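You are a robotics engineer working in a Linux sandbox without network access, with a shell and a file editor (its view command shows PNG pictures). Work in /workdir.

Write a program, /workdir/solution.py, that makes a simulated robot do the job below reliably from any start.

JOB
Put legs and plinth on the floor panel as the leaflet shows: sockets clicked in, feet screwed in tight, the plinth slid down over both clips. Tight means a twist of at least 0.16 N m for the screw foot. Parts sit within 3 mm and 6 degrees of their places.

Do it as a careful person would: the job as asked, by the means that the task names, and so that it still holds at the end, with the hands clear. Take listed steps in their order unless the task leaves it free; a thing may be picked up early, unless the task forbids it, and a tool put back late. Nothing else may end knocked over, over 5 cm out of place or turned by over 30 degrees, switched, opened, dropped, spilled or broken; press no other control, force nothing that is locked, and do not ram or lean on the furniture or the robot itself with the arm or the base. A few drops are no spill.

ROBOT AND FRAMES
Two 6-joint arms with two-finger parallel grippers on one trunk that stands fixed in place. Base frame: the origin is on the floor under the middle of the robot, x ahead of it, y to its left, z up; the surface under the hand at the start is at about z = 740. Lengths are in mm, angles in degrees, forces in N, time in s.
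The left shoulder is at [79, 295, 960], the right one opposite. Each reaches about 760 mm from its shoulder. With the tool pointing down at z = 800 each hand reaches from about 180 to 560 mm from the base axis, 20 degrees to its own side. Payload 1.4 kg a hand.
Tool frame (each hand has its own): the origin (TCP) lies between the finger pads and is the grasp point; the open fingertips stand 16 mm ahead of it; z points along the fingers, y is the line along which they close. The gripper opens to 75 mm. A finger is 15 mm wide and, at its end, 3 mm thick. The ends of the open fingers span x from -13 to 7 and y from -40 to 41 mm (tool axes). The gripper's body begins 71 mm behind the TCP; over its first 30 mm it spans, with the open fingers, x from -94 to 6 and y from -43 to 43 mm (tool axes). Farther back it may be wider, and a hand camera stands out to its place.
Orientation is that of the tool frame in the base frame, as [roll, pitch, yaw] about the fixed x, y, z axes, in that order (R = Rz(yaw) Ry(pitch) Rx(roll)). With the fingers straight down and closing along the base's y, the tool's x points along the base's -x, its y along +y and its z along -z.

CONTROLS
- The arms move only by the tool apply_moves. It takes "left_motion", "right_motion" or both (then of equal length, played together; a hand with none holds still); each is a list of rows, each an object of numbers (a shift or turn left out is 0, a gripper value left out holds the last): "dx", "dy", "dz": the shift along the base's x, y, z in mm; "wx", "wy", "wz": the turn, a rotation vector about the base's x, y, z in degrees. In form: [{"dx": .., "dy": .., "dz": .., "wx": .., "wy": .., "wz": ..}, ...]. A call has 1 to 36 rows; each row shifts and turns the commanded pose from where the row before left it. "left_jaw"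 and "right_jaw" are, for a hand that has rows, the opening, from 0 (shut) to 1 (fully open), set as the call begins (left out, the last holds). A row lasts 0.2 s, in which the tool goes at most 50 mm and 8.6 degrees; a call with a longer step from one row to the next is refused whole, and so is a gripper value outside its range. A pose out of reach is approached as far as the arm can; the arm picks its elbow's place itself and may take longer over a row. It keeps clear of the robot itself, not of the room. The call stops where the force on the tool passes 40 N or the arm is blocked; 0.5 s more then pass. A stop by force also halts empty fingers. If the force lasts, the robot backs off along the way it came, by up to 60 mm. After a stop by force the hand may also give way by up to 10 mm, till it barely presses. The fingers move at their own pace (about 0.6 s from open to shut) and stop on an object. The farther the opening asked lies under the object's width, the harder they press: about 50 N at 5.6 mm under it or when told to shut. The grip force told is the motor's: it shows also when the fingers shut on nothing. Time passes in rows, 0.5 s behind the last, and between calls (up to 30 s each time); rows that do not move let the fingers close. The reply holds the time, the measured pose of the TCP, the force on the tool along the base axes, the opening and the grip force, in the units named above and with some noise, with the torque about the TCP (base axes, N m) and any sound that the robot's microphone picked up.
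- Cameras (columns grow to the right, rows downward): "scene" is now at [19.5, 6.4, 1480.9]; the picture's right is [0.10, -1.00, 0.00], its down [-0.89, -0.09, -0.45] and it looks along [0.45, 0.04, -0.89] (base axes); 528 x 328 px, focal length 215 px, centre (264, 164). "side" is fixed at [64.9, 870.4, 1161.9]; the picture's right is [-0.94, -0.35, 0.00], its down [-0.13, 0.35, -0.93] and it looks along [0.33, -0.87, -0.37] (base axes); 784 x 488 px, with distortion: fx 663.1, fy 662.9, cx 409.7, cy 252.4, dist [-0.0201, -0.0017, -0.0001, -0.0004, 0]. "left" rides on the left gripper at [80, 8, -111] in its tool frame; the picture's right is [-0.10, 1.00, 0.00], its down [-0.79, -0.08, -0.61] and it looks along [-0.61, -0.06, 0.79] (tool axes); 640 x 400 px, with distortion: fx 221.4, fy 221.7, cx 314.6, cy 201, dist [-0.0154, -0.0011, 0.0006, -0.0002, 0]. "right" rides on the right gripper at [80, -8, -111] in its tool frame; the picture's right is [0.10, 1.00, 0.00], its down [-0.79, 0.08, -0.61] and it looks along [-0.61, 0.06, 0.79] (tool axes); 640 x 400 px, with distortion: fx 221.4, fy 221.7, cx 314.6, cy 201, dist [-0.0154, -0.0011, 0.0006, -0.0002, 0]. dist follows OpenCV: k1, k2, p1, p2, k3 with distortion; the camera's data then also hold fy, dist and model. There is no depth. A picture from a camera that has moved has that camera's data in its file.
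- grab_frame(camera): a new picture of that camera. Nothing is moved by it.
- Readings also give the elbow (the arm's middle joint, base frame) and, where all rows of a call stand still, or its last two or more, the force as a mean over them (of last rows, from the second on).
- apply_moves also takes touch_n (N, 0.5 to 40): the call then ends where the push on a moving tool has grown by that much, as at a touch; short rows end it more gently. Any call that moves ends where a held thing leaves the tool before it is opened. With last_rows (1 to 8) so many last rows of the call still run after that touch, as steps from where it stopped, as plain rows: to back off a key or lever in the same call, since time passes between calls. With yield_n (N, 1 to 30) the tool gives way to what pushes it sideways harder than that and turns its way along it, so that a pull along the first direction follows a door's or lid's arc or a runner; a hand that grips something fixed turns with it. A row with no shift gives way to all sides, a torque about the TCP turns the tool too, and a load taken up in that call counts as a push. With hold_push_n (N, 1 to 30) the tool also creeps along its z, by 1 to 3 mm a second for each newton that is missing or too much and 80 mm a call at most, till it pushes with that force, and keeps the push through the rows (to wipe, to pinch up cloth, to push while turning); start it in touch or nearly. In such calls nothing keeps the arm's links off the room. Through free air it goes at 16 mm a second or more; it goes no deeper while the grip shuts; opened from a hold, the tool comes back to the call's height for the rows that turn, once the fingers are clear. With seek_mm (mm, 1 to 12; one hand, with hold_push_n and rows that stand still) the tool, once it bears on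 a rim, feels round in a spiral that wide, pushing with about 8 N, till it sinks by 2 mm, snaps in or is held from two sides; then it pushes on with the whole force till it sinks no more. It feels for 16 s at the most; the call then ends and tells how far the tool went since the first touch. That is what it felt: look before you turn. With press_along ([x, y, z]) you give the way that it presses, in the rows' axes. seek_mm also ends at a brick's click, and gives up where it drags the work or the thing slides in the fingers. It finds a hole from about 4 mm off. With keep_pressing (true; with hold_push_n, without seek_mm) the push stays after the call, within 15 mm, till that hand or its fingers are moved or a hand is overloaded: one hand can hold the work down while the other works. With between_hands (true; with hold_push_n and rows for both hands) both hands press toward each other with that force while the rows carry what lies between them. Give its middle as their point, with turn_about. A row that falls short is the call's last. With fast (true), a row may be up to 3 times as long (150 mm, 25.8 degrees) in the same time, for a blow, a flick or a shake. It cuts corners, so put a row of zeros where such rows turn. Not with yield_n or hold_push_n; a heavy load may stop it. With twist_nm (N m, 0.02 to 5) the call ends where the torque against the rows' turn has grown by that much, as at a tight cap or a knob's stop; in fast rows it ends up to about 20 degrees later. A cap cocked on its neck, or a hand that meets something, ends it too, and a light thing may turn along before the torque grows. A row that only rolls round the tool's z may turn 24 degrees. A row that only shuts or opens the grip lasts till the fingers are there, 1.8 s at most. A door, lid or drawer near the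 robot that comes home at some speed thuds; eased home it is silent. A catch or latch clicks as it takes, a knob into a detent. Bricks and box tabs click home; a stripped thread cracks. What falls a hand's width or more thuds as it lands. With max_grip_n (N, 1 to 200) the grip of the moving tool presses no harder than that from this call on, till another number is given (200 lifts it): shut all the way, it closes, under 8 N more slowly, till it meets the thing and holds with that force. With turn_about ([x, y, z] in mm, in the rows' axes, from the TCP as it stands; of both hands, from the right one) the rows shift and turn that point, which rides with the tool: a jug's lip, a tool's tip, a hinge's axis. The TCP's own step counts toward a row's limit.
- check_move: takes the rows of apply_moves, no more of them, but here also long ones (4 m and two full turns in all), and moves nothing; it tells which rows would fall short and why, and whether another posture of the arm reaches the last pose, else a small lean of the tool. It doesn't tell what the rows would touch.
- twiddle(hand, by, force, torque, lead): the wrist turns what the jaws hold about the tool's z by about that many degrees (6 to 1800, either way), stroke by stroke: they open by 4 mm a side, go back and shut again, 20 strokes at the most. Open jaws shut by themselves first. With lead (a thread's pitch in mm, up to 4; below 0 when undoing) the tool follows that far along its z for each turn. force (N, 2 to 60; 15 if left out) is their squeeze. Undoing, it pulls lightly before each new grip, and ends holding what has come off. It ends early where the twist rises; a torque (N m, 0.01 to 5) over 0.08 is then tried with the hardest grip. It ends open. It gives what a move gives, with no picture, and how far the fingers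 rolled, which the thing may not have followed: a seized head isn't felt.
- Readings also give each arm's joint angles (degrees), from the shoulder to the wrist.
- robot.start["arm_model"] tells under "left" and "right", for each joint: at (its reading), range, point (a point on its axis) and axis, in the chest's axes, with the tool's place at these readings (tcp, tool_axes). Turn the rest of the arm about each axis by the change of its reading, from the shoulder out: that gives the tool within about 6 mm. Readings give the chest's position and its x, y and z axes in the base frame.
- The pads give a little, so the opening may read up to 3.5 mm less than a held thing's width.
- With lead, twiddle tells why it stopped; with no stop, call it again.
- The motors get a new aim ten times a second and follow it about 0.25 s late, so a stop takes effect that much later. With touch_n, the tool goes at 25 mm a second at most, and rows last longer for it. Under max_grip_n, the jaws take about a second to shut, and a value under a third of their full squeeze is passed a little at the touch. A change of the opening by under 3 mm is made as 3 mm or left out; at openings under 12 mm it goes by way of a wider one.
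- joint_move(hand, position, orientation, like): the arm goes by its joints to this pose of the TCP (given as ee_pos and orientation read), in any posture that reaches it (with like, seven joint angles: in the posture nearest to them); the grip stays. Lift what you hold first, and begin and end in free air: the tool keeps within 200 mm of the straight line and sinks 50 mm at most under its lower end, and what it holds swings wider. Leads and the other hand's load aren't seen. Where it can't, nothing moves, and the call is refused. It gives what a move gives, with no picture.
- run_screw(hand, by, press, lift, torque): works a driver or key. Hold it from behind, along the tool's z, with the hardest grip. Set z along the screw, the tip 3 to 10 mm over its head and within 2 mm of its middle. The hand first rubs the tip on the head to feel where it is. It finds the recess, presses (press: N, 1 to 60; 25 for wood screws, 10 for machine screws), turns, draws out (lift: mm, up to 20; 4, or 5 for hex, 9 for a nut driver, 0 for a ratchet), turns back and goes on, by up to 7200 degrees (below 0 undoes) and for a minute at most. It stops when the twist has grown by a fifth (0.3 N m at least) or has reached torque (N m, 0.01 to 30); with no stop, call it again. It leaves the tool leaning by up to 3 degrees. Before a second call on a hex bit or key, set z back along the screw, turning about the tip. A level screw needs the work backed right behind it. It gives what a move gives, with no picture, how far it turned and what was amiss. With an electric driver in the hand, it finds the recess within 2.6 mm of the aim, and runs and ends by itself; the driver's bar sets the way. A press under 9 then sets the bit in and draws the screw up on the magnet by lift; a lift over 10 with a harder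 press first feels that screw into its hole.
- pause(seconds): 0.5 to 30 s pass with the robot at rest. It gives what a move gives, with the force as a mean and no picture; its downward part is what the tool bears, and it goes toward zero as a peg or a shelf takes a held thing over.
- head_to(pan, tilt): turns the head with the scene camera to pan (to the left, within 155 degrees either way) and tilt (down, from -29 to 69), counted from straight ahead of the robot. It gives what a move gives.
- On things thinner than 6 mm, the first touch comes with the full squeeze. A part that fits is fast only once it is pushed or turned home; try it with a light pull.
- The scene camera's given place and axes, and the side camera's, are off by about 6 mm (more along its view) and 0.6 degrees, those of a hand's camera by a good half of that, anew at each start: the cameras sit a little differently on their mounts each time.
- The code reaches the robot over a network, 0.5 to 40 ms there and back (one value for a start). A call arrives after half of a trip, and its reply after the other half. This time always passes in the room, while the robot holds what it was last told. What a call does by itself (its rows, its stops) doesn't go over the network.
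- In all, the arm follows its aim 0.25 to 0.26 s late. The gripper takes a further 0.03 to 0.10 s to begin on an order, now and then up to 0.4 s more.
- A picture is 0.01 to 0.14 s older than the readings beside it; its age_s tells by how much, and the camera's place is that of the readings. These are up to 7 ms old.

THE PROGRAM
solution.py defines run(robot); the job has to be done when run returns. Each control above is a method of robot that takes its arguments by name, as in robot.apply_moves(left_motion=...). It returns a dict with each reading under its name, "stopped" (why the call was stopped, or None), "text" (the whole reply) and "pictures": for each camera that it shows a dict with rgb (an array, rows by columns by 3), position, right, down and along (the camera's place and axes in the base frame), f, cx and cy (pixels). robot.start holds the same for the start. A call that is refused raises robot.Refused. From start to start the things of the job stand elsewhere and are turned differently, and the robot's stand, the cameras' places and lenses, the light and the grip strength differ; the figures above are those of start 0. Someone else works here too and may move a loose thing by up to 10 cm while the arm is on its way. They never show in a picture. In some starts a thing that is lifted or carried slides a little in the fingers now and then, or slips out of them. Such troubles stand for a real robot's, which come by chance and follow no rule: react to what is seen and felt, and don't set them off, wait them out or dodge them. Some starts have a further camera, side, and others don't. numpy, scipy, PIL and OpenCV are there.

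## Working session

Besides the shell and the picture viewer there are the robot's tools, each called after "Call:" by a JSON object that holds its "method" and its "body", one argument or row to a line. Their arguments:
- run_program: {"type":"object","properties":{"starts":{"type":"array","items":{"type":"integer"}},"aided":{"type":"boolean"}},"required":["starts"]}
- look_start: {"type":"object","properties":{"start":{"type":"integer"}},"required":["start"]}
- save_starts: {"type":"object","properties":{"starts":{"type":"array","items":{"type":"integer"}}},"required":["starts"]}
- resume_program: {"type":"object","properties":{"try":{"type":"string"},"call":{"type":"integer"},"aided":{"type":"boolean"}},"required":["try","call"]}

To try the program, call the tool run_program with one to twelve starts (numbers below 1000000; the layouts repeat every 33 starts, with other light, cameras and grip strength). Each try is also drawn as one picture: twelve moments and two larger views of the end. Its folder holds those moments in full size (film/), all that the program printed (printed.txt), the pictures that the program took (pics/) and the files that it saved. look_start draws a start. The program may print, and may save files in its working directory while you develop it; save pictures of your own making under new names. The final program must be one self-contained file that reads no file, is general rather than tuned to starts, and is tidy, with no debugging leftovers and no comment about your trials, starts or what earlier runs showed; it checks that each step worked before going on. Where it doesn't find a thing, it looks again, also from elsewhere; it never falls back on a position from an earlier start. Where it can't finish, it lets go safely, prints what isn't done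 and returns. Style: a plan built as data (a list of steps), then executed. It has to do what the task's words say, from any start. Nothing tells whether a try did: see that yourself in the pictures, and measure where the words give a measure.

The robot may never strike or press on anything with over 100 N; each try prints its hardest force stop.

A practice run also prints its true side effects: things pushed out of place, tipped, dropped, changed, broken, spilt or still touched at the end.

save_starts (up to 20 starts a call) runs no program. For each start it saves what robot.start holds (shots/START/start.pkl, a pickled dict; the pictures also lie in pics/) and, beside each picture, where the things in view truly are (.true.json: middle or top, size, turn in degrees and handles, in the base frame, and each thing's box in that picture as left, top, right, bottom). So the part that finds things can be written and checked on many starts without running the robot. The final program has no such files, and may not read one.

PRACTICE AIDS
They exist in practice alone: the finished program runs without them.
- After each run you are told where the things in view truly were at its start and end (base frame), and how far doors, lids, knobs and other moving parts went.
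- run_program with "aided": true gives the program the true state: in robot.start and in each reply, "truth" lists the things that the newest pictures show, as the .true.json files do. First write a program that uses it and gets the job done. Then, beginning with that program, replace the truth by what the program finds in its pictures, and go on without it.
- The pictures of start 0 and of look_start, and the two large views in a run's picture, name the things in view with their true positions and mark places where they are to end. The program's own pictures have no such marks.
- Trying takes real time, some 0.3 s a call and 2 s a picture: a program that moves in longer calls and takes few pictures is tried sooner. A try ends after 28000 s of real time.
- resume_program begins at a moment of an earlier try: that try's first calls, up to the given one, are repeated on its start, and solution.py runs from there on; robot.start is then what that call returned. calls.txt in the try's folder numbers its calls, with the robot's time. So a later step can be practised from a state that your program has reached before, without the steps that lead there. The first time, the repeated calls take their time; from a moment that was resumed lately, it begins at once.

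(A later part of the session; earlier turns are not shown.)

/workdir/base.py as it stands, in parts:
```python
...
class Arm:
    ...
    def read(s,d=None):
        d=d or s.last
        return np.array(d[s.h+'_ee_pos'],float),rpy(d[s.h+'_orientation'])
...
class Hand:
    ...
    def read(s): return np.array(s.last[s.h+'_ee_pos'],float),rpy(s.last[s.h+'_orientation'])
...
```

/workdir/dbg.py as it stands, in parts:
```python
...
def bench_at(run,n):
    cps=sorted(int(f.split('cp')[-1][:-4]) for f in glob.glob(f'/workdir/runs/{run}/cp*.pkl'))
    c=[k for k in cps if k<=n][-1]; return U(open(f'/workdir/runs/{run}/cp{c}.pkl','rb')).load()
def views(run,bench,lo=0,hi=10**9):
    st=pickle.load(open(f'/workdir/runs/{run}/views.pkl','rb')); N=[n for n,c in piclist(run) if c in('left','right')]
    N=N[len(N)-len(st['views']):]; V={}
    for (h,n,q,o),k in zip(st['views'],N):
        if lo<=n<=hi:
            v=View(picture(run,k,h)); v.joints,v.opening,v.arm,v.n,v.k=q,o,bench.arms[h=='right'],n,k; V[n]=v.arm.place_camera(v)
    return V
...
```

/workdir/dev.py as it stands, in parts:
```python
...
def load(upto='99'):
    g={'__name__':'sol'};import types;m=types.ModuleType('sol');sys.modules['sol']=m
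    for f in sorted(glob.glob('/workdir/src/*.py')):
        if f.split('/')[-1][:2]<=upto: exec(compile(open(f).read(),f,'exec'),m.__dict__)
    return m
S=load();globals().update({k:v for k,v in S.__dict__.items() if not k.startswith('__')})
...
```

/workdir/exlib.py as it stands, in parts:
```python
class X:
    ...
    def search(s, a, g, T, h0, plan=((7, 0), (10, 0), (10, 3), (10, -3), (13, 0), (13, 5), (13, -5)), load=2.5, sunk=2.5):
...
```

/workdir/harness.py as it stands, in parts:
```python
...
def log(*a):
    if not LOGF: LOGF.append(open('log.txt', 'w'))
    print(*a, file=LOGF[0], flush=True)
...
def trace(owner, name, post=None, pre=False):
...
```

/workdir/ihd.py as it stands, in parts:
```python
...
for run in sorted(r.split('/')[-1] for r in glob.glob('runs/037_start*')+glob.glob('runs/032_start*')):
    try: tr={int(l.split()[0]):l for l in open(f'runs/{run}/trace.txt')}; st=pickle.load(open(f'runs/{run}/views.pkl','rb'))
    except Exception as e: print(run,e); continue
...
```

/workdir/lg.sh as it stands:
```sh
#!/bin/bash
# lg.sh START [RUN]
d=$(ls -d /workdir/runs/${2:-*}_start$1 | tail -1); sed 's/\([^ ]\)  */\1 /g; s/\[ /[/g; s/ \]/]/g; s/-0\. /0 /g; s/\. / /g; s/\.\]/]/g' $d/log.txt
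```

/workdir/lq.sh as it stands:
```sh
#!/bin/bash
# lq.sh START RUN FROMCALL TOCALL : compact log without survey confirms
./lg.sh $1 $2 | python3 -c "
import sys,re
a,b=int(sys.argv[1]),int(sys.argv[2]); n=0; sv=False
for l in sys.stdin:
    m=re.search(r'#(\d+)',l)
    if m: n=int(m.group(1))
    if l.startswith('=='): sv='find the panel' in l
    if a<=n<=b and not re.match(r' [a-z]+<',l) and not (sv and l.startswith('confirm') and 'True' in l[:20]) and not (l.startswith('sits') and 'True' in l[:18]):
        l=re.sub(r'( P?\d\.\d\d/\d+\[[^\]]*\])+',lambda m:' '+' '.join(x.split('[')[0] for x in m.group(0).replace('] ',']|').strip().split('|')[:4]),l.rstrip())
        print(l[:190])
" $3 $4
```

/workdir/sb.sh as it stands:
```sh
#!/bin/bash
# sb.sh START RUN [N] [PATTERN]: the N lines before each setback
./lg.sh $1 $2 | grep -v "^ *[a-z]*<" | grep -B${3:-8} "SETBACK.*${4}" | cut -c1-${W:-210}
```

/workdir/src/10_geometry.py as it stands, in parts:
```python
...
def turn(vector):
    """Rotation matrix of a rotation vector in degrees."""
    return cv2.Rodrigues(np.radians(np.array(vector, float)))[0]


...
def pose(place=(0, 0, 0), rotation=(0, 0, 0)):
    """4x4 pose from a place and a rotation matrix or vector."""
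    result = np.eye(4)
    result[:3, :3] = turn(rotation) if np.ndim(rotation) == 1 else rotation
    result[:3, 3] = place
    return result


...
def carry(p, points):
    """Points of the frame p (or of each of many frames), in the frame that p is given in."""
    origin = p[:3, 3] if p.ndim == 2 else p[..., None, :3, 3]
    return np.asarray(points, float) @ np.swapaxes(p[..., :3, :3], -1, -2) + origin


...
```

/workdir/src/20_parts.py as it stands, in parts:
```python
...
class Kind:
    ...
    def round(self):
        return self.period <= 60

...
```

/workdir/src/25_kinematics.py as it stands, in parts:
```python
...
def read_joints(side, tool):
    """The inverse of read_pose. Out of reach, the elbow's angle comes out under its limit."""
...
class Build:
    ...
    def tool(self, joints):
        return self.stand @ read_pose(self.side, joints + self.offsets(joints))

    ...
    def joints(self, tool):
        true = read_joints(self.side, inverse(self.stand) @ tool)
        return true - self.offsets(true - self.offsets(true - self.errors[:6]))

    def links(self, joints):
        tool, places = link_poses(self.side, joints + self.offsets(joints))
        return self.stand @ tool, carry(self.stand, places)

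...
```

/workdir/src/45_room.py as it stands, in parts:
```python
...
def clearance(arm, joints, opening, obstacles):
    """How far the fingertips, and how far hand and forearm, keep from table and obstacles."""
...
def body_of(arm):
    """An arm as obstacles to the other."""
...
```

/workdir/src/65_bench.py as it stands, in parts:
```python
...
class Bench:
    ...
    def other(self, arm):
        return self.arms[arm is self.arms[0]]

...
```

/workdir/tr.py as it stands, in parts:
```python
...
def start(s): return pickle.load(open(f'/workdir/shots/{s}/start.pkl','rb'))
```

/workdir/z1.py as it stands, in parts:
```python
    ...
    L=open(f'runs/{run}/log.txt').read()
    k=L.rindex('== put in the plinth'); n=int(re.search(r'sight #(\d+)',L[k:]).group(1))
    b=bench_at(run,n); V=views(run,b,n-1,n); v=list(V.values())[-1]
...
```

```bash
cd /workdir; cat src/25_kinematics.py | sed -n '1,143p'; cat > z2.py <<'E'
from dbg import *
import re
np.set_printoptions(precision=0,suppress=True,linewidth=200)
for d in sorted(glob.glob('runs/0[345]*_start*')):
    if not os.path.exists(d+'/log.txt'): continue
    for m in re.finditer(r'!! #(\d+) (left|right) hand out of reach.*?\(row \d+: (.*?); short by (\S+) mm and (\S+)',open(d+'/log.txt').read()):
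        n=int(m.group(1)); run=d.split('/')[1]
        if not os.path.exists(f'{d}/cp{n}.pkl'): print(run,n,m.group(3),'no cp'); continue
        try: b=bench_at(run,n)
        except Exception as e: print(run,n,'old'); continue
        a=b.arms[m.group(2)=='right']; o=b.other(a)
        t,pl=a.build.links(a.joints)
        print(run,n,a.name,m.group(3)[8:],m.group(4),'q',a.joints,'tcp',t[0,:3,3],'plate',np.array(S.clearance(a,a.joints[None],a.opening,[(S.BASE_PLATE,S.pose())])).ravel(),'other',np.array(S.clearance(a,a.joints[None],a.opening,S.body_of(o))).ravel())
        if 'other' in m.group(3): print('     ',pl[0].ravel(),'|',o.build.links(o.joints)[1][0].ravel(),o.tool[:3,3])
E
python3 z2.py
```

```text
# ---------------------------------------------------------------- the arms' build

JOINT_LOW = np.array([-148, -88, 18, -88, 2, -118.0])
JOINT_HIGH = np.array([173, 118, 175, 88, 178, 118.0])
UPPER_ARM, FOREARM, WRIST_LINK = 264, (245, 60), 74
STIFFNESS = np.array([80, 80, 80, 10, 10, 10.0])  # N m per radian
WRIST_IN_TOOL = np.array([-44, 0, -166.25])
DOWN = pose(rotation=(0, 180, 0))

FINGER_TIP = np.r_[box((-4, 6), (0, 3), (16,)), box((-25, 6), (0, 8), (-10,))]
FINGER = np.r_[box((-4, 6), (0, 3), (16,)), box((-46, 6), (0, 19), (-35,)), box((-50, 6), (0, 26), (-50, -62))]
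FINGER_BACK = np.r_[box((-46,), (0, 19), (-35,)), box((-94, -46), (0, 26), (-50, -66))]
PALM = box((-94, 8), (-45, 45), (-105, -68))
WRIST = box((-84, -4), (-40, 40), (-140, -105))
CAMERA_STALK = box((0, 97), (-24, 24), (-135, -94))


def pointing(yaw=0.0, pitch=0.0, roll=0.0):
    """Turn of a tool that points down, then leans sideways by roll and toward its yaw by pitch."""
    return yawed(yaw) @ pose(rotation=(0, -pitch, 0)) @ pose(rotation=(roll, 0, 0)) @ DOWN


def both_fingers(points, opening):
    one = points + (0, opening / 2, 0)
    return [one, one * (1, -1, 1)]


@functools.cache
def hand_shape(opening):
    return Shape([*both_fingers(FINGER, opening), *both_fingers(FINGER_BACK, opening), PALM, WRIST], spacing=50)


def link_poses(side, joints):
    """For joint readings (n x 6): the tool's poses, and the places of shoulder, elbow and both wrist joints."""
    q = np.atleast_2d(joints)
    azimuth = np.radians(-side * q[:, 0])
    outward = np.c_[np.cos(azimuth), np.sin(azimuth), np.zeros(len(q))]

    def link(out, up, lean):
        cos, sin = np.cos(np.radians(lean))[:, None], np.sin(np.radians(lean))[:, None]
        return outward * (out * cos + up * sin) + UP * (up * cos - out * sin)

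    lean = q[:, 1:4].sum(1) - 180
    shoulder = (60, 300 * side, 960) + 20 * outward
    elbow = shoulder + link(0, UPPER_ARM, q[:, 1])
    knuckle = elbow + link(*FOREARM, q[:, 1] + q[:, 2] - 90)
    wrist = knuckle + link(0, -WRIST_LINK, lean)
    angles = np.c_[-side * q[:, 0], lean, side * (q[:, 4] - 90)]
    axes = Rotation.from_euler("ZYX", angles, True) * Rotation.from_rotvec(np.outer(side * q[:, 5], UP), True)
    tool = np.tile(np.eye(4), (len(q), 1, 1))
    tool[:, :3, :3] = axes.as_matrix() @ DOWN[:3, :3]
    tool[:, :3, 3] = wrist - tool[:, :3, :3] @ WRIST_IN_TOOL
    return tool, np.stack([shoulder, elbow, knuckle, wrist], 1)


def read_pose(side, joints):
    """The tool's pose as the robot reckons it from the joint readings."""
    tool = link_poses(side, joints)[0]
    return tool if np.ndim(joints) == 2 else tool[0]


def read_joints(side, tool):
    """The inverse of read_pose. Out of reach, the elbow's angle comes out under its limit."""
    x, y, z = np.moveaxis(tool[..., :3, 3] + tool[..., :3, :3] @ WRIST_IN_TOOL - (60, 300 * side, 960), -1, 0)
    azimuth = np.arctan2(y, x)
    axes = tool[..., :3, :3] @ DOWN[:3, :3]
    cos, sin = np.cos(azimuth)[..., None], np.sin(azimuth)[..., None]
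    out, across = cos * axes[..., 0, :] + sin * axes[..., 1, :], cos * axes[..., 1, :] - sin * axes[..., 0, :]
    lean = np.arctan2(out[..., 2], axes[..., 2, 2])
    roll, spin = np.arcsin(np.clip(-across[..., 2], -1, 1)), np.arctan2(across[..., 0], across[..., 1])
    x, z = np.hypot(x, y) - 20 + WRIST_LINK * np.sin(lean), z + WRIST_LINK * np.cos(lean)
    span, forearm = np.hypot(x, z), np.hypot(*FOREARM)

    def corner(a, b, opposite):
        return np.arccos(np.clip((a ** 2 + b ** 2 - opposite ** 2) / (2 * a * b), -1, 1))

    shoulder = np.pi / 2 - np.arctan2(z, x) - corner(span, UPPER_ARM, forearm)
    elbow = np.pi - corner(UPPER_ARM, forearm, span) + math.atan2(FOREARM[1], FOREARM[0])
    elbow -= np.maximum(span - UPPER_ARM - forearm, 0) / 100
    return np.degrees(np.stack([-side * azimuth, shoulder, elbow, lean + np.pi - shoulder - elbow,
                                np.pi / 2 + side * roll, side * spin], -1))


def joint_room(joints):
    """Degrees left to the nearest joint limit."""
    return np.minimum(joints - JOINT_LOW, JOINT_HIGH - joints).min(-1)


def within_limits(joints):
    """Readings that the joints can take and that leave the tool about where these would put it."""
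    short = np.maximum(JOINT_LOW[2] - joints[..., 2:3], 0)
    joints = joints + short * (0, 0, 1, -1, 0, 0) + np.minimum(short, 4) / 2 * (0, -1, 0, 1, 0, 0)
    return np.clip(joints, JOINT_LOW - 0.5, JOINT_HIGH + 0.5)


class Build:
    """One arm as it truly is. Its errors: joint zeros (6), the camera's place and turn (6),
    the base's lean and place (5), and how much more than usual four joints give under weight."""

    SPREAD = np.array([1, 1, 1, 3, 3, 3, 4, 4, 4, 0.5, 0.5, 0.5, 1, 1, 10, 10, 10, 0.03, 0.06, 0.2, 0.2])
    USUAL_GIVE = np.array([0.05, 0.12, 0.33, 0.25])

    def __init__(self, side, stated_mount, errors=np.zeros(len(SPREAD))):
        self.side, self.stated_mount, self.errors = side, stated_mount, errors
        self.mount = nudged(stated_mount, errors[6:12])
        foot = np.array([60, 300 * side, 900.0])
        self.stand = pose(foot + errors[14:17], (*errors[12:14], 0)) @ pose(-foot)

    def with_errors(self, errors):
        return Build(self.side, self.stated_mount, errors)

    def offsets(self, joints):
        """What the joints' true angles have over their readings."""
        _, shoulder, elbow, pitch, roll, _ = np.radians(np.moveaxis(joints, -1, 0))
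        lean = shoulder + elbow + pitch
        at_wrist = np.sin(lean) * (0.97 + 0.63 * np.sin(roll))
        at_elbow = at_wrist + 5.1 * np.sin(shoulder + elbow - 0.24)
        torques = np.stack([at_elbow + 8.5 * np.sin(shoulder), at_elbow, at_wrist,
                            -0.63 * np.cos(roll) * np.cos(lean)], -1)
        result = np.zeros_like(joints) + self.errors[:6]
        result[..., 1:5] += torques * (self.USUAL_GIVE + self.errors[17:]) + 0.12 * np.tanh(torques / 0.08)
        return result

    def tool(self, joints):
        return self.stand @ read_pose(self.side, joints + self.offsets(joints))

    def camera(self, joints):
        return self.tool(joints) @ self.mount

    def joints(self, tool):
        true = read_joints(self.side, inverse(self.stand) @ tool)
        return true - self.offsets(true - self.offsets(true - self.errors[:6]))

    def links(self, joints):
        tool, places = link_poses(self.side, joints + self.offsets(joints))
        return self.stand @ tool, carry(self.stand, places)

    def strain(self, joints, point, force, torque=(0, 0, 0)):
        """By how much the joints' aims must lead for the tool to exert a force (at a point) and a torque."""
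        tool = self.tool(joints)
        moment = np.cross(point - tool[:3, 3], force) / 1000 + torque
        steps = np.array([step_to(tool, moved) for moved in self.tool(joints + 0.1 * np.eye(6))]) / 0.1
        return np.degrees((np.degrees(steps[:, :3]) @ force / 1000 + steps[:, 3:] @ moment) / STIFFNESS)
030_start0 581 right would meet the other arm 29.0 q [ 50.  17.  98.  33. 130.  40.] tcp [406. -12. 963.] plate [40. 35.] other [40. -7.]
      [  74. -280.  959.  120. -221. 1213.  280.  -32. 1165.  307.   -1. 1104.] | [  58.  286.  956.   85.  209. 1207.  177.  -15. 1139.  185.  -31. 1067.] [250.  -7. 909.]
030_start0 585 right would meet the other arm 27.0 q [ 52.  16.  94.  41. 135.  43.] tcp [397. -18. 985.] plate [40. 35.] other [ 40. -15.]
      [  74. -280.  959.  116. -221. 1213.  272.  -24. 1186.  296.    5. 1122.] | [  58.  286.  956.   85.  209. 1207.  177.  -15. 1139.  185.  -31. 1067.] [250.  -7. 909.]
030_start0 588 right would meet the other arm 10.0 q [ 52.  16.  93.  41. 135.  43.] tcp [397. -18. 988.] plate [40. 35.] other [ 40. -16.]
      [  74. -280.  959.  116. -221. 1213.  272.  -24. 1189.  296.    5. 1125.] | [  58.  286.  956.   85.  209. 1207.  177.  -15. 1139.  185.  -31. 1067.] [250.  -7. 909.]
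030_start0 591 right would meet the other arm 6.0 q [ 52.  16.  93.  42. 135.  43.] tcp [397. -18. 989.] plate [40. 35.] other [ 40. -17.]
      [  74. -280.  959.  116. -221. 1213.  272.  -24. 1190.  296.    5. 1126.] | [  58.  286.  956.   85.  209. 1207.  177.  -15. 1139.  185.  -31. 1067.] [250.  -7. 909.]
030_start0 594 right would meet the other arm 3.0 q [ 52.  16.  93.  42. 135.  43.] tcp [397. -17. 989.] plate [40. 35.] other [ 40. -17.]
      [  74. -280.  959.  116. -221. 1213.  272.  -24. 1190.  296.    5. 1126.] | [  58.  286.  956.   85.  209. 1207.  177.  -15. 1139.  185.  -31. 1067.] [250.  -7. 909.]
030_start4 782 right at its end (1 is at the shoulder) 6.0 q [  26.   45.   47.   83.   81. -103.] tcp [ 487. -103.  946.] plate [40. 35.] other [40. 35.]
030_start4 825 right at its end (1 is at the shoulder) 5.0 q [  26.   44.   49.   83.   81. -104.] tcp [ 481. -106.  947.] plate [40. 35.] other [40. 35.]
030_start4 870 right at its end (1 is at the shoulder) 5.0 q [  26.   44.   49.   83.   81. -104.] tcp [ 483. -106.  946.] plate [40. 35.] other [40. 35.]
030_start4 914 right at its end (1 is at the shoulder) 6.0 q [  26.   44.   47.   83.   81. -104.] tcp [ 488. -104.  952.] plate [40. 35.] other [40. 35.]
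030_start8 556 right at its end (1 is at the shoulder) 4.0 q [ 41.  47.  43.  85.  80. -85.] tcp [429.   2. 948.] plate [40. 35.] other [40. 35.]
037_start10 176 the arm would meet the robot's body no cp
037_start10 185 left would meet the robot's body 4.0 q [ 58.  44.  88.  46. 112.  86.] tcp [315. -38. 779.] plate [23. 23.] other [23. 35.]
050_start12 91 the arm would meet the robot's body no cp
053_start21 87 right would meet the robot's body 5.0 q [ 61.   9. 145. -20. 141.  38.] tcp [328. -66. 856.] plate [40.  3.] other [40. 35.]
053_start21 493 left would meet the other arm 21.0 q [ 57.   6. 114.  46. 119.  36.] tcp [284.  76. 916.] plate [40. 35.] other [40. 33.]
      [  81.  279.  955.   92.  254. 1218.  226.   51. 1150.  235.   40. 1077.] | [  82. -293.  962.  269. -141. 1072.  460.   13. 1129.  474.   23. 1057.] [474.  39. 886.]
053_start21 494 right would meet the other arm 6.0 q [ 39.  65.  24.  75.  75. -51.] tcp [474.  40. 887.] plate [40. 35.] other [40. 35.]
      [  82. -293.  962.  269. -141. 1071.  460.   13. 1130.  474.   23. 1058.] | [  81.  279.  955.   92.  254. 1218.  226.   51. 1150.  235.   40. 1077.] [284.  76. 916.]
053_start22 611 left would meet the other arm 10.0 q [ 62.  20.  98.  53. 123.  39.] tcp [275.   5. 912.] plate [40. 35.] other [40. 35.]
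      [  57.  283.  965.   97.  200. 1212.  212.  -14. 1145.  220.  -27. 1072.] | [  74. -292.  959.  281. -189. 1087.  505.  -79. 1123.  524.  -71. 1052.] [526. -24. 887.]
053_start22 612 right would meet the other arm 19.0 q [ 27.  61.  34.  69.  63. -59.] tcp [526. -24. 886.] plate [40. 35.] other [40. 35.]
      [  74. -292.  959.  282. -188. 1086.  505.  -78. 1123.  524.  -70. 1052.] | [  57.  283.  965.   97.  200. 1212.  212.  -14. 1145.  220.  -27. 1072.] [275.   5. 912.]
053_start22 615 right would meet the other arm 3.0 q [ 27.  61.  34.  69.  63. -59.] tcp [526. -24. 886.] plate [40. 35.] other [40. 35.]
      [  74. -292.  959.  282. -188. 1086.  505.  -78. 1123.  524.  -70. 1052.] | [  57.  283.  965.   97.  200. 1212.  212.  -14. 1145.  220.  -27. 1072.] [275.   5. 912.]
053_start25 508 right can't take that pose from this posture 9.0 q [ 31.  69.  18.  78.  65. -51.] tcp [505.  19. 892.] plate [40. 35.] other [40. 35.]
053_start29 268 left would meet the robot's body 5.0 q [  8.  -9. 137.  54.  92.  -3.] tcp [218. 285. 877.] plate [40. 35.] other [40. 35.]
053_start29 311 left would meet the robot's body 9.0 q [ 10.  -4. 142.  44.  92.  -8.] tcp [221. 283. 842.] plate [40. 35.] other [40. 35.]
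```

```bash
cd /workdir; cat > z3.py <<'E'
from dbg import *
np.set_printoptions(precision=0,suppress=True,linewidth=200)
def parts(a):
    t,pl=a.build.links(a.joints); t=t[0]; s,e,k,w=pl[0]
    seg=lambda p,q: np.linspace(p,q,25)
    return dict(upper=seg(s,e),fore=seg(e,k),wlink=seg(k,w),body=seg(w,S.carry(t,(-44,0,-70))),fing=seg(S.carry(t,(-20,0,-70)),t[:3,3]),cam=seg(S.carry(t,(0,0,-111)),S.carry(t,(80,0,-111))))
for run,n,h in (('030_start0',581,1),('030_start0',594,1),('053_start21',493,0),('053_start22',611,0)):
    b=bench_at(run,n); a=b.arms[h]; A,B=parts(a),parts(b.other(a))
    D=sorted((round(np.linalg.norm(A[i][:,None]-B[j],axis=2).min()),i,j) for i in A for j in B); print(run,n,D[:5])
print('passed:')
import re
for d in sorted(glob.glob('runs/05[03]*_start*')):
    run=d.split('/')[1]; L=open(d+'/log.txt').read()
    if '== put in the plinth' not in L: continue
    k=L.rindex('== put in the plinth'); m=re.search(r'sight #(\d+)',L[k:])
    if not m: continue
    n=int(m.group(1)); b=bench_at(run,n)
    st=pickle.load(open(d+'/views.pkl','rb'))['views']
    w=[x for x in st if x[1]<=n][-1]; a=b.arms[w[0]=='right']; a.joints=w[2]; o=b.other(a)
    T=[l.split() for l in open(d+'/trace.txt').read().replace('[',' ').replace(']',' ').replace(',',' ').split('\n') if l.startswith(f'{n} ')][0]
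    mv=re.findall(r'at goal \[(.*?)\] <\[(.*?)\] y(\S+) t0> last',L[k:k+m.start()])[-1]
    tool=S.pose([float(x) for x in T[4:7]],S.turn(np.array(mv[0].split(),float)))@S.DOWN
    o.joints=S.read_joints(o.side,tool); A,B=parts(a),parts(o)
    D=sorted((round(np.linalg.norm(A[i][:,None]-B[j],axis=2).min()),i,j) for i in A for j in B); print(run,n,a.name,a.joints,D[:3])
E
python3 z3.py
```

```text
030_start0 581 [(41, 'cam', 'body'), (44, 'cam', 'fing'), (89, 'cam', 'cam'), (97, 'fore', 'fore'), (97, 'fore', 'wlink')]
030_start0 594 [(34, 'cam', 'body'), (46, 'cam', 'fing'), (77, 'cam', 'cam'), (97, 'fore', 'fore'), (97, 'fore', 'wlink')]
053_start21 493 [(161, 'body', 'fore'), (163, 'wlink', 'fore'), (184, 'body', 'upper'), (184, 'wlink', 'upper'), (185, 'fore', 'fore')]
053_start22 611 [(172, 'body', 'fore'), (173, 'body', 'upper'), (173, 'wlink', 'fore'), (174, 'wlink', 'upper'), (195, 'fore', 'fore')]
passed:
050_start12 536 left [ 71.  13. 106.  45. 122.  43.] [(167, 'body', 'fore'), (167, 'body', 'upper'), (186, 'wlink', 'upper')]
050_start14 604 left [ 64.   5. 117.  46. 122.  36.] [(213, 'body', 'fore'), (216, 'wlink', 'fore'), (218, 'body', 'upper')]
050_start16 468 left [ 70.  16. 105.  46. 125.  42.] [(193, 'body', 'upper'), (195, 'body', 'fore'), (200, 'wlink', 'upper')]
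050_start18 603 right [ 60.  24.  90.  68. 132.  94.] [(208, 'wlink', 'fore'), (208, 'wlink', 'upper'), (209, 'body', 'upper')]
050_start3 595 right [ 52.   4. 122.  23. 118.  57.] [(266, 'body', 'fore'), (268, 'fing', 'body'), (272, 'fing', 'fing')]
050_start4 740 left [ 71.  10. 110.  42. 125.  46.] [(189, 'body', 'fore'), (189, 'body', 'upper'), (207, 'fing', 'upper')]
050_start53 481 right [ 54.  19. 104.  30. 129.  73.] [(213, 'cam', 'upper'), (213, 'fing', 'fing'), (215, 'fing', 'body')]
053_start21 564 right [ 74.  13. 101.  60. 135.  97.] [(212, 'wlink', 'fore'), (212, 'wlink', 'upper'), (213, 'fore', 'fore')]
053_start25 576 right [ 72.  15. 100.  62. 135.  97.] [(199, 'body', 'upper'), (200, 'wlink', 'upper'), (201, 'body', 'fore')]
053_start26 580 right [ 75.  20.  90.  64. 132. 104.] [(178, 'cam', 'upper'), (181, 'body', 'upper'), (181, 'wlink', 'upper')]
053_start27 531 left [ 70.  32.  82.  58. 125.  43.] [(151, 'body', 'upper'), (157, 'wlink', 'upper'), (166, 'body', 'fore')]
053_start28 503 left [ 71.  15. 105.  47. 124.  42.] [(204, 'body', 'upper'), (207, 'body', 'fore'), (208, 'wlink', 'upper')]
053_start29 476 left [ 67.  11. 111.  46. 125.  36.] [(193, 'body', 'fore'), (193, 'body', 'upper'), (211, 'wlink', 'fore')]
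```

View /workdir/runs/053_start22/film.png

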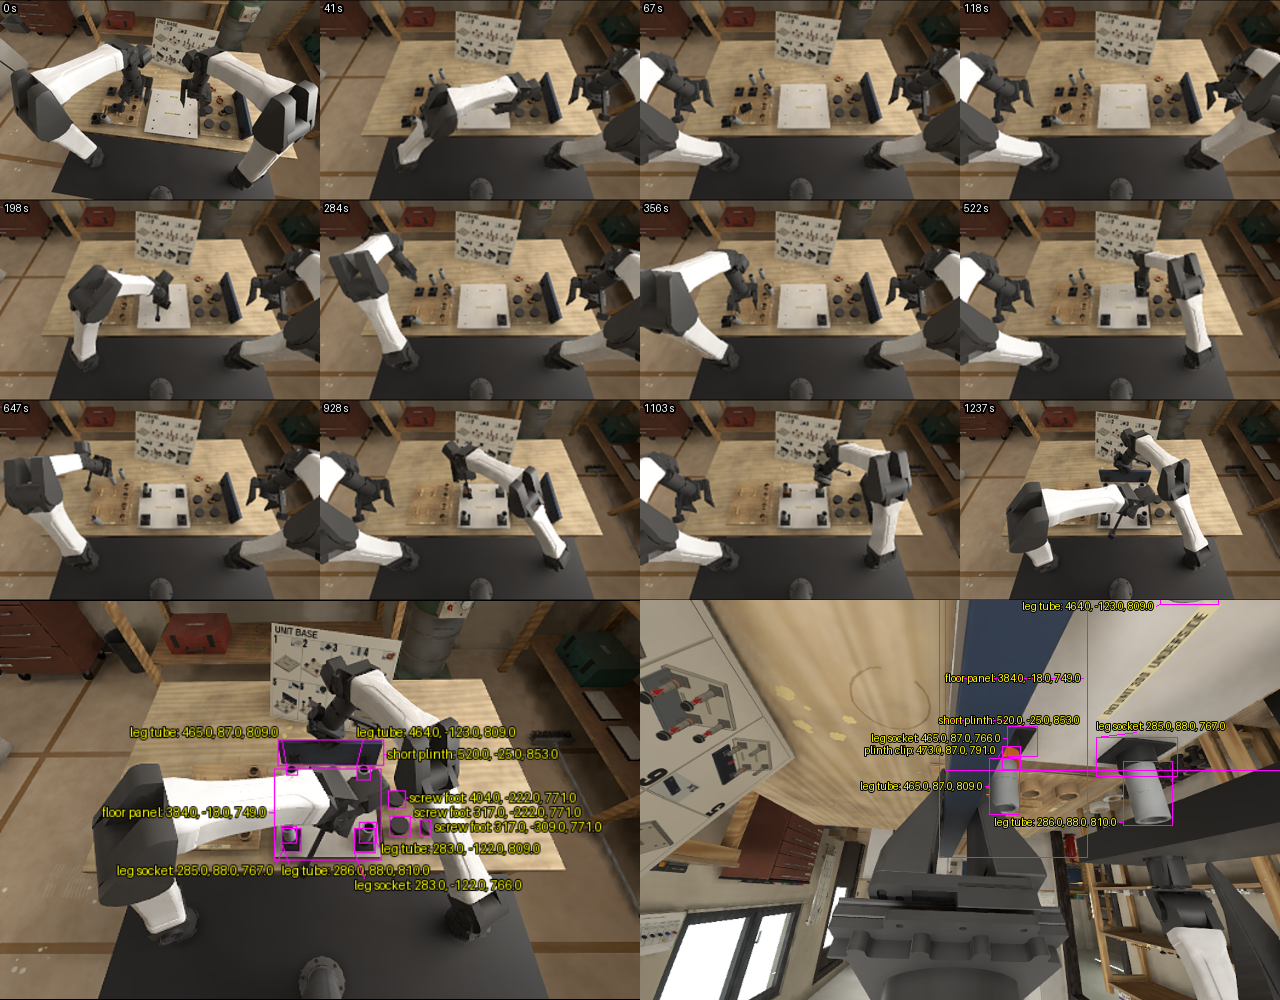

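```bash
cd /workdir; cat src/60_grasps.py
```

```text
# ---------------------------------------------------------------- choosing grasps

PICK_LIFT = 35
REGRASP_COST = 6.0


@dataclass(eq=False)
class Grasps:
    """Tool poses in a part's frame, the part's width between the fingers, and what speaks against each."""

    tools: np.ndarray
    widths: np.ndarray
    costs: np.ndarray


@dataclass
class Site:
    """A pose of a part, how far it has to be free to rise from there, and whether it is to be pressed there."""

    place: np.ndarray
    lift: float = PICK_LIFT
    pressed: bool = False


def opening_for(width):
    return min(FULL_OPENING, width + 20)


def grasps_at(point, width, ahead, yaws, pitches, cost=0.0, corner=0):
    """Grasps that have a point that far ahead of the TCP; leaning, they rise by the fingertip's corner."""
    return [(pose(point + UP * corner * abs(math.sin(math.radians(pitch)))) @ pointing(yaw, pitch) @ pose((0, 0, -ahead)),
             width, cost + min(abs(pitch - 5), 75) / 30) for yaw in yaws for pitch in pitches]


def tab_cost(tool):
    """What speaks against a grasp on a clip's ring: a finger that would brush the tab, or a tab out of sight."""
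    tips = np.concatenate([hand_points(opening)[0] for opening in (42, 52, 62)])
    if CLIP_TAB.distance(carry(tool, tips)).min() < 4:
        return np.inf
    eye = np.array([80.0, 0, -111])
    hidden = hand_shape(42).hides(carry(inverse(tool), CLIP_TAB.corners), eye, 1)
    hidden |= TUBE.hides(CLIP_TAB.corners + UP * 20, carry(tool, eye) + UP * 20, 1)
    return 2.5 * hidden.mean()


@functools.cache
def grasps_on(kind):
    leans, all_round = range(-30, 71, 5), range(0, 360, 15)
    if kind is SOCKETS:
        entries = grasps_at(UP * (PLATE + 3), 38, 16, range(30, 360, 60), leans, corner=6)
        entries += grasps_at(UP * 18, 38, 10, range(30, 360, 60), range(-90, 121, 10), cost=3)
    elif kind is TUBES:
        entries = grasps_at(UP * 66, 33, 6, all_round, range(-170, 181, 10))
        entries += grasps_at(UP * 36, 33, 6, all_round, range(-165, 181, 15), cost=1)
        entries += grasps_at(UP * 82, 33, 11, all_round, range(40, 71, 5), cost=3)
        entries += grasps_at(UP * 26, 33, 11, all_round, range(110, 141, 5), cost=3)
    elif kind is CLIPS:
        leans = [*range(-30, 40, 5), *range(40, 53, 2), 55, 60, 65]
        entries = [(tool, width, cost + tab_cost(tool))
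                   for tool, width, cost in grasps_at(UP * 3, 42, 16, range(0, 360, 10), leans, corner=5)]
        entries += grasps_at(np.array([0, 8, 3]), 58, 16, (0, 180), leans, cost=3, corner=5)
    elif kind is FEET:
        entries = grasps_at(UP * (FOOT_HEIGHT - DISC), 54, 16, all_round, leans, corner=5)
        entries += grasps_at(UP * (FOOT_HEIGHT - DISC / 2), 54, 8, all_round, range(-165, 181, 15), cost=3)
    else:
        entries = [entry for x in range(-60, 61, 20) for entry in
                   grasps_at(np.array([x, BOARD / 2, 80]), BOARD, 0, (0, 180), range(-40, 61, 5), cost=abs(x) / 12)]
        entries += [entry for x in (-105, 105) for yaw, sign in ((90, 1), (270, -1)) for entry in
                    grasps_at(np.array([x, -4.5, 36]), 29, 16, (yaw,), sign * np.arange(40, 91, 5), cost=4)]
    tools, widths, costs = map(np.array, zip(*entries))
    free = np.isfinite(costs)
    for width in np.unique(widths):
        for opening in (width + 7, opening_for(width)):
            tips, rest = (gaps(carry(tools, points), [(kind.shape, pose())]) for points in hand_points(round(opening)))
            free &= (widths != width) | ((tips > 0) & (rest > 2))
    return Grasps(tools[free], widths[free], costs[free])


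def hover_of(tools, lift):
    return raised(tools, lift) @ pose((0, 0, -30))


def approach_joints(arm, tools, lift):
    return [arm.build.joints(t) for t in (tools, raised(tools, lift), hover_of(tools, lift))]


def lag_under(arm, joints, point, force):
    """How far the tool trails its aim as it presses down on a point."""
    aim = joints + arm.build.strain(joints, point, -UP * force)
    refused = 4 * max(0, -joint_room(aim))
    refused += 3 * max(0, 10 - BASE_PLATE.distance(carry(read_pose(arm.side, aim), CAMERA_STALK)).min())
    return np.linalg.norm(arm.build.tool(aim)[:3, 3] - arm.build.tool(joints)[:3, 3]) + refused


def reach_costs(arm, tools, site):
    """How awkward it is for the arm to come down to each of these tool poses (inf: it can't)."""
    costs = np.full(len(tools), np.inf)
    distance = np.hypot(tools[:, 0, 3] - 60, tools[:, 1, 3] - 300 * arm.side)
    some = (tools[:, 2, 2] < 0.1) & (np.abs(tools[:, 2, 1]) < 0.88) & (distance < 780)
    stages = approach_joints(arm, tools[some], site.lift)
    joints, room = stages[0], np.min([joint_room(joints) for joints in stages], axis=0)
    awkward = ((joints[:, 4] - 90) / 60) ** 2 + (joints[:, 5] / 110) ** 2 + 12 / np.maximum(room, 1)
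    awkward += np.maximum(50 - joints[:, 2], 0) / 15 + np.maximum(distance[some] - 430, 0) / 60
    for k in np.flatnonzero((room > 4) & site.pressed):
        awkward[k] += (lag_under(arm, joints[k], site.place[:3, 3], 30) / 95) ** 4
    costs[some] = np.where(room > 4, awkward, np.inf)
    return costs


def crowding(arm, tools, widths, lift, obstacles):
    """What the nearness of other things adds to the cost of each tool pose (inf: the hand would touch)."""
    costs = np.zeros(len(tools))
    for width in np.unique(widths):
        some = widths == width
        stages = approach_joints(arm, tools[some], lift)
        tips, rest = np.min([clearance(arm, stages[0], width, obstacles),
                             *(clearance(arm, joints, opening_for(width), obstacles) for joints in stages)], axis=0)
        costs[some] = np.where((tips > 0.5) & (rest > 1), 6 / np.maximum(tips + 2, 1) + 25 / np.maximum(rest, 1), np.inf)
    return costs


@dataclass
class Move:
    """The first hop of a part's way: who takes it how, and where to. last: that is where it is to end."""

    cost: float
    arm: Arm
    grasp: np.ndarray
    width: float
    goal: np.ndarray
    last: bool
    scoop: "Scoop" = None


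def cheapest_chain(costs, own, ends):
    """Hops (site, grasp, site) from site 0 to one of the sites 1 to ends, by a table of site and grasp costs."""
    reached, chains = np.r_[0, np.full(len(costs) - 1, np.inf)], [[]] * len(costs)
    best = np.inf, []
    for hop in range(3):
        leaving = reached[:, None] + costs
        origins = leaving.argmin(0)
        arriving = leaving.min(0) + own + REGRASP_COST * (hop > 0) + costs
        chains = [chains[origins[grasp]] + [(origins[grasp], grasp, site)] for site, grasp in enumerate(arriving.argmin(1))]
        reached = arriving.min(1)
        end = 1 + reached[1:ends + 1].argmin()
        if reached[end] < best[0]:
            best = reached[end], chains[end]
        reached[:ends + 1] = np.inf
    return best


def best_move(arms, grasps, sites, ends, obstacles, holder=None):
    """The sites are: where the part is, then so many ends, then where it may be set down between.

    holder: the arm that has the part in the last of the grasps already."""
    size, hope = len(grasps.costs), 1.5  # hope: the crowding that is assumed till it has been worked out
    own = np.tile(grasps.costs, 2)
    costs = hope + np.array([np.concatenate([reach_costs(arm, site.place @ grasps.tools, site) for arm in arms])
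                             for site in sites], np.float32)
    known = ~np.isfinite(costs)
    if holder:
        costs[0], known[0] = np.inf, True
        costs[0, (arms.index(holder) + 1) * size - 1] = 0
    for _ in range(400):
        total, chain = cheapest_chain(costs, own, ends)
        if not chain:
            return None
        if all(known[a, grasp] and known[b, grasp] for a, grasp, b in chain):
            _, grasp, site = chain[0]
            return Move(total, arms[grasp // size], grasps.tools[grasp % size], grasps.widths[grasp % size],
                        sites[site].place, site <= ends)
        for a, grasp, b in chain:
            first = grasp // size * size
            for site in (a, b):
                ranks = np.where(known[site], np.inf, costs[a] + costs[b] + own)[first:first + size]
                some = np.argsort(ranks)[:min(np.isfinite(ranks).sum(), 150 if site == 0 else 30)]
                costs[site, first + some] += crowding(arms[grasp // size], sites[site].place @ grasps.tools[some],
                                                      grasps.widths[some], sites[site].lift, obstacles) - hope
                known[site, first + some] = True
    return None
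```

```bash
cd /workdir; ./lq.sh 29 053 690 900 | sed 's/  */ /g' | grep -v "^ *spin\|^ *pull" | cut -c1-170 | head -60; grep -A3 "^survey" runs/053_start29/log.txt | tail -8
```

```text
 sight #690 0.37/114 0.35/103 0.23/105 P0.60/401 e[0.1 0.9 26.2 0 -0.1 -0.1] F[-0.3 0.5 -0.1]
 sight #694 0.37/103 0.24/106 0.22/102 P0.65/371 e[-1.6 -3.3 4.6 -0.6 0.9 0.1] F[0.4 1.1 0.6]
 work_down #695 True e[0.2 1.6 -1.2 0.4 0.1 0.2] F[0.3 1.3 1.9] (11s)
 sits #700 True foot 3 P0.64/326 0.77/95 TRUE d[0 1 1] y-5 t0
== screw foot 3 tight #700 t=1405.4 real=2292
tighten( foot 3 ) #700
 choose_stroke #700 Stroke(left 0 70 -130)
 confirm #703 True foot<[306.3 152.3 837] y46 t1> 0.74/92 0.69/91 0.74/92 0.74/92 TRUE d[0 0 -1] y-5 t0
 sits #738 True foot 3 P0.65/724 0.69/89 TRUE d[0 1 1] y-8 t1
== put in foot 4 #738 t=1503.8 real=2498
put_in( foot 4 ) #738
 plan_move #738 None
 plan_move #738 None
 plan_scoop #738 None
SETBACK no way was found to bring a foot to its place
== find the panel and the parts #738 t=1503.8 real=2503
free_hands( ) #738
survey #776 panel <[397.8 41.5 758] y-94 t0> missing []
 foot<[368.9 -334.7 791.8] y-111 t179> (61s)
== put in foot 4 #776 t=1578.8 real=2564
put_in( foot 4 ) #776
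 plan_move #776 None
 plan_move #776 None
 plan_scoop #776 None
SETBACK no way was found to bring a foot to its place
== find the panel and the parts #776 t=1578.8 real=2569
free_hands( ) #776
survey #814 panel <[398.4 41.2 758] y-94 t0> missing []
 foot<[368.7 -334.5 791.8] y-111 t178> (60s)
== put in foot 4 #814 t=1661.4 real=2629
put_in( foot 4 ) #814
 plan_move #814 None
 plan_move #814 None
 plan_scoop #814 None
SETBACK no way was found to bring a foot to its place
== find the panel and the parts #814 t=1661.4 real=2633
free_hands( ) #814
survey #852 panel <[398.4 40.9 758] y-94 t0> missing []
 foot<[368.8 -335.1 791.8] y-111 t178> (66s)
== put in foot 4 #852 t=1746.4 real=2699
put_in( foot 4 ) #852
 plan_move #852 None
 plan_move #852 None
 plan_scoop #852 None
SETBACK no way was found to bring a foot to its place
== find the panel and the parts #852 t=1746.4 real=2704
free_hands( ) #852
survey #890 panel <[398.3 40.7 758] y-94 t0> missing []
 foot<[368.1 -334.7 791.3] y-111 t179> (53s)
== put in foot 4 #890 t=1830.0 real=2757
put_in( foot 4 ) #890
 plan_move #890 None
 plan_move #890 None
 plan_scoop #890 None
SETBACK no way was found to bring a foot to its place
== find the panel and the parts #890 t=1830.0 real=2762
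END #890 t=1830.0 real=2762
      foot<[ 368.8 -335.1  791.8] y-111 t178> (66s)
== put in foot 4 #852 t=1746.4 real=2699
put_in( foot 4 ) #852
--
survey #890 panel <[398.3  40.7 758. ] y-94 t0> missing []
      foot<[ 368.1 -334.7  791.3] y-111 t179> (53s)
== put in foot 4 #890 t=1830.0 real=2757
put_in( foot 4 ) #890
```

```bash
cd /workdir; for s in 29 26; do ./sb.sh $s 053 7 "wasn't gripped" | sed 's/  */ /g' | cut -c1-220; done; ./lq.sh 21 053 650 930 | sed 's/  */ /g' | grep -v "^ *spin\|^ *pull\|plan_move.*last\|^ *sight" | cut -c1-190 | head -70
```

```text
== put in foot 2 #564 t=1127.1 real=1804
put_in( foot 2 ) #564
 plan_move #564 Move(4.1 right w54 at goal [4 -15 31] <[472 -67.8 838] y46 t0> last)
 plan_move #564 Move(4.5 right w54 at goal [4 -15 31] <[472 -67.8 838] y46 t0> last)
 plan_move #564 Move(4.0 right w54 at goal [1 -15 11] <[472 -67.8 838] y86 t0> last)
 choose_part #564 foot<[383.2 -275 747.7] y53 t3> Move(4.0 right w54 at goal [1 -15 11] <[472 -67.8 838] y86 t0> last)
 confirm #567 True foot<[382.7 -273.8 748.7] y53 t4> 0.73/100[-1 1 1 2 0 0] TRUE d[-4 -2 -0] y59 t2
SETBACK the foot wasn't gripped as meant
== put in foot 2 #664 t=1292.6 real=2752
put_in( foot 2 ) #664
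 plan_move #664 Move(4.1 right w54 at goal [4 -15 27] <[450.4 -17.8 838] y88 t0> last)
 plan_move #664 Move(4.7 right w54 at goal [6 -14 42] <[450.4 -17.8 838] y88 t0> last)
 plan_move #664 Move(4.0 right w54 at goal [4 -15 27] <[450.4 -17.8 838] y88 t0> last)
 choose_part #664 foot<[368.4 -235.2 748.4] y63 t4> Move(4.0 right w54 at goal [4 -15 27] <[450.4 -17.8 838] y88 t0> last)
 confirm #667 True foot<[369.9 -234.8 748.6] y63 t5> 0.75/96[1 0 0 2 0 0] TRUE d[-4 4 -0] y57 t2
SETBACK the foot wasn't gripped as meant
 sits #651 True foot 1 P0.68/306 0.64/90 TRUE d[-3 -4 2] y-2 t0
== put in foot 2 #651 t=1333.1 real=2128
put_in( foot 2 ) #651
 choose_part #651 foot<[350.8 -263.2 747.5] y-26 t3> Move(3.2 right w54 at goal [5 -14 40] <[411 -64 838] y10 t0> last)
 confirm #654 True foot<[351.5 -262.3 748.4] y-26 t2> 0.73/97 TRUE d[-3 -3 -2] y-90 t0
 take #658 o53.2 e[-1.3 0.6 -0.6 0.1 0.3 -0] tool [2 -13 4]
 lift_off #660 0.72/103 0.35/108 0.31/109 0.14/119 TRUE d[-2 -4 -1] y-90 t1
 !! #661 stopped in row 6 (right hand): the held thing left the tool; the commanded pose is now the measured one None
SETBACK the right arm was stopped: stopped in row 6 (right hand): the held thing left the tool; the commanded pose is now the measured one
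== find the panel and the parts #661 t=1352.5 real=2149
free_hands( ) #661
confirm #707 False foot<[374.7 -226.5 880.1] y-17 t1> 0.16/568 TRUE d[25 -8 120] y127 t142
confirm #707 False foot<[410.6 -62.8 850] y-90 t0> 0.22/330 0.25/354 0.22/335 0.18/342 TRUE d[24 91 101] y179 t2
survey #716 panel <[330.1 41.9 758] y-90 t0> missing []
 foot<[382.9 -155.2 746.5] y1 t3>
 foot<[264.7 -262.3 746.9] y-55 t1>
 foot<[357.8 -217.9 739.1] y66 t18> (124s)
== put in foot 2 #716 t=1476.0 real=2278
put_in( foot 2 ) #716
 choose_part #716 foot<[264.7 -262.3 746.9] y-55 t1> Move(3.9 right w54 at goal [3 -10 35] <[410.6 -62.8 838] y50 t0> last)
 confirm #718 True foot<[264.8 -262 749.2] y-54 t3> 0.75/98 TRUE d[-3 -4 -1] y-90 t0
 take #722 o53.0 e[-1.5 0.3 -1 0.2 0.3 0.3] tool [-5 -6 -69]
 lift_off #724 0.61/100 0.34/100 0.33/110 0.31/113 TRUE d[-2 -4 -0] y-90 t0
 work_down #733 True e[0.5 1.8 -1.9 0.1 0 0.5] F[-0.3 -0.5 1.4] (9s)
 sits #738 True foot 2 P0.59/521 0.59/100 TRUE d[-3 -3 -0] y16 t0
== screw foot 2 tight #738 t=1522.7 real=2345
tighten( foot 2 ) #738
 choose_stroke #738 Stroke(right 10 140 -60)
 confirm #740 True foot<[410.1 -63 835.1] y50 t1> 0.81/96 0.78/95 0.81/96 0.81/96 TRUE d[-3 -2 -3] y16 t0
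 sits #774 True foot 2 P0.57/689 0.58/96 TRUE d[-3 -4 2] y14 t0
== put in foot 3 #774 t=1615.8 real=2564
put_in( foot 3 ) #774
 choose_part #774 foot<[357.8 -217.9 739.1] y66 t18> Move(5.1 right w54 at goal [11 -18 64] <[230.9 144.5 838] y50 t0> last)
 confirm #776 True foot<[357.7 -216.8 738.4] y66 t18> 0.38/103 TRUE d[3 4 -23] y127 t142
 take #782 o53.8 e[-0.2 -0.1 -0.3 -0.1 0.2 -0.2] tool [0 -31 81]
 lift_off #784 0.08/108 0.72/83 0.38/110 0.19/124 TRUE d[3 13 -20] y128 t143
 work_down #793 True e[2.3 -4 -7.8 -1.3 -0.2 -0.1] F[0 0.5 -0.6]
 sits #798 False foot 3 P0.94/141 0.43/64 TRUE d[-4 9 -16] y-8 t180
 confirm #798 True foot<[229.8 133.9 826.5] y-50 t3> 0.69/62 TRUE d[-3 -2 -28] y-8 t180
SETBACK foot 3 doesn't sit as it should
== make room for foot 3 #798 t=1651.8 real=2601
put_aside( foot<[229.8 133.9 826.5] y-50 t3> ) #798
 confirm #801 True foot<[230.2 134 825.1] y-50 t1> 0.59/93 TRUE d[-3 -3 -29] y-8 t180
 take #805 o52.8 e[0.1 -0.6 -1.3 0 0.2 0.1] tool [-8 -8 -80] (7s)
 lift_off #807 0.58/105 0.41/99 0.40/99 0.36/96 TRUE d[-3 -3 -29] y-7 t180
 set_down( <[319.8 41.5 758] y-30 t0> ) #807
 confirm #818 True foot<[313.2 56.9 749.6] y-31 t7> 0.40/105 0.36/110 0.13/104 0.43/97 TRUE d[-2 9 -9] y15 t180
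== put in foot 3 #818 t=1689.7 real=2643
put_in( foot 3 ) #818
 choose_part #818 foot<[313.2 56.9 749.6] y-31 t7> Move(3.7 left w54 at goal [-2 -5 -55] <[229.5 146.3 838] y-70 t0> last)
 confirm #820 True foot<[306.4 52.4 746.9] y-30 t6> 0.40/92 TRUE d[-8 2 -11] y15 t180
 confirm #822 True foot<[304.6 52.6 744.5] y-31 t8> 0.51/90 TRUE d[-10 2 -14] y15 t180
SETBACK the foot wasn't gripped as meant
== find the panel and the parts #828 t=1707.7 real=2660
free_hands( ) #828
confirm #866 False foot<[304.6 52.6 744.5] y-31 t8> 0.34/299 TRUE d[-8 4 -14] y18 t180
confirm #866 False foot<[229.5 145.5 850] y-90 t0> 0.13/380 0.17/386 0.17/387 0.19/400 TRUE d[-82 100 92] y18 t180
survey #866 panel <[329.8 40.9 758] y-90 t0> missing []
 foot<[382.6 -155.8 746.6] y1 t3>
 foot<[308.3 42.1 801] y44 t180> (65s)
== put in foot 3 #866 t=1779.8 real=2725
put_in( foot 3 ) #866
 plan_move #866 None
 choose_part #866 foot<[382.6 -155.8 746.6] y1 t3> Move(5.3 right w54 at goal [38 -27 105] <[229.5 145.5 838] y50 t0> last)
 confirm #869 True foot<[383 -154.8 748.1] y1 t1> 0.60/117 TRUE d[-3 -1 -1] y179 t2
 take #875 o52.8 e[0.2 0.9 -0.2 0.1 0.1 -0] tool [22 -35 58]
 lift_off #877 0.34/115 0.35/127 0.25/130 0.21/134 TRUE d[-3 -4 -0] y179 t3
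 work_down #885 True e[1.3 1.9 0.2 -0.1 -0.1 -0.3] F[0.2 0.3 2.5] (7s)
 sits #890 True foot 3 P0.68/220 0.66/96 TRUE d[-2 -2 -1] y-153 t1
== screw foot 3 tight #890 t=1833.2 real=2777
```

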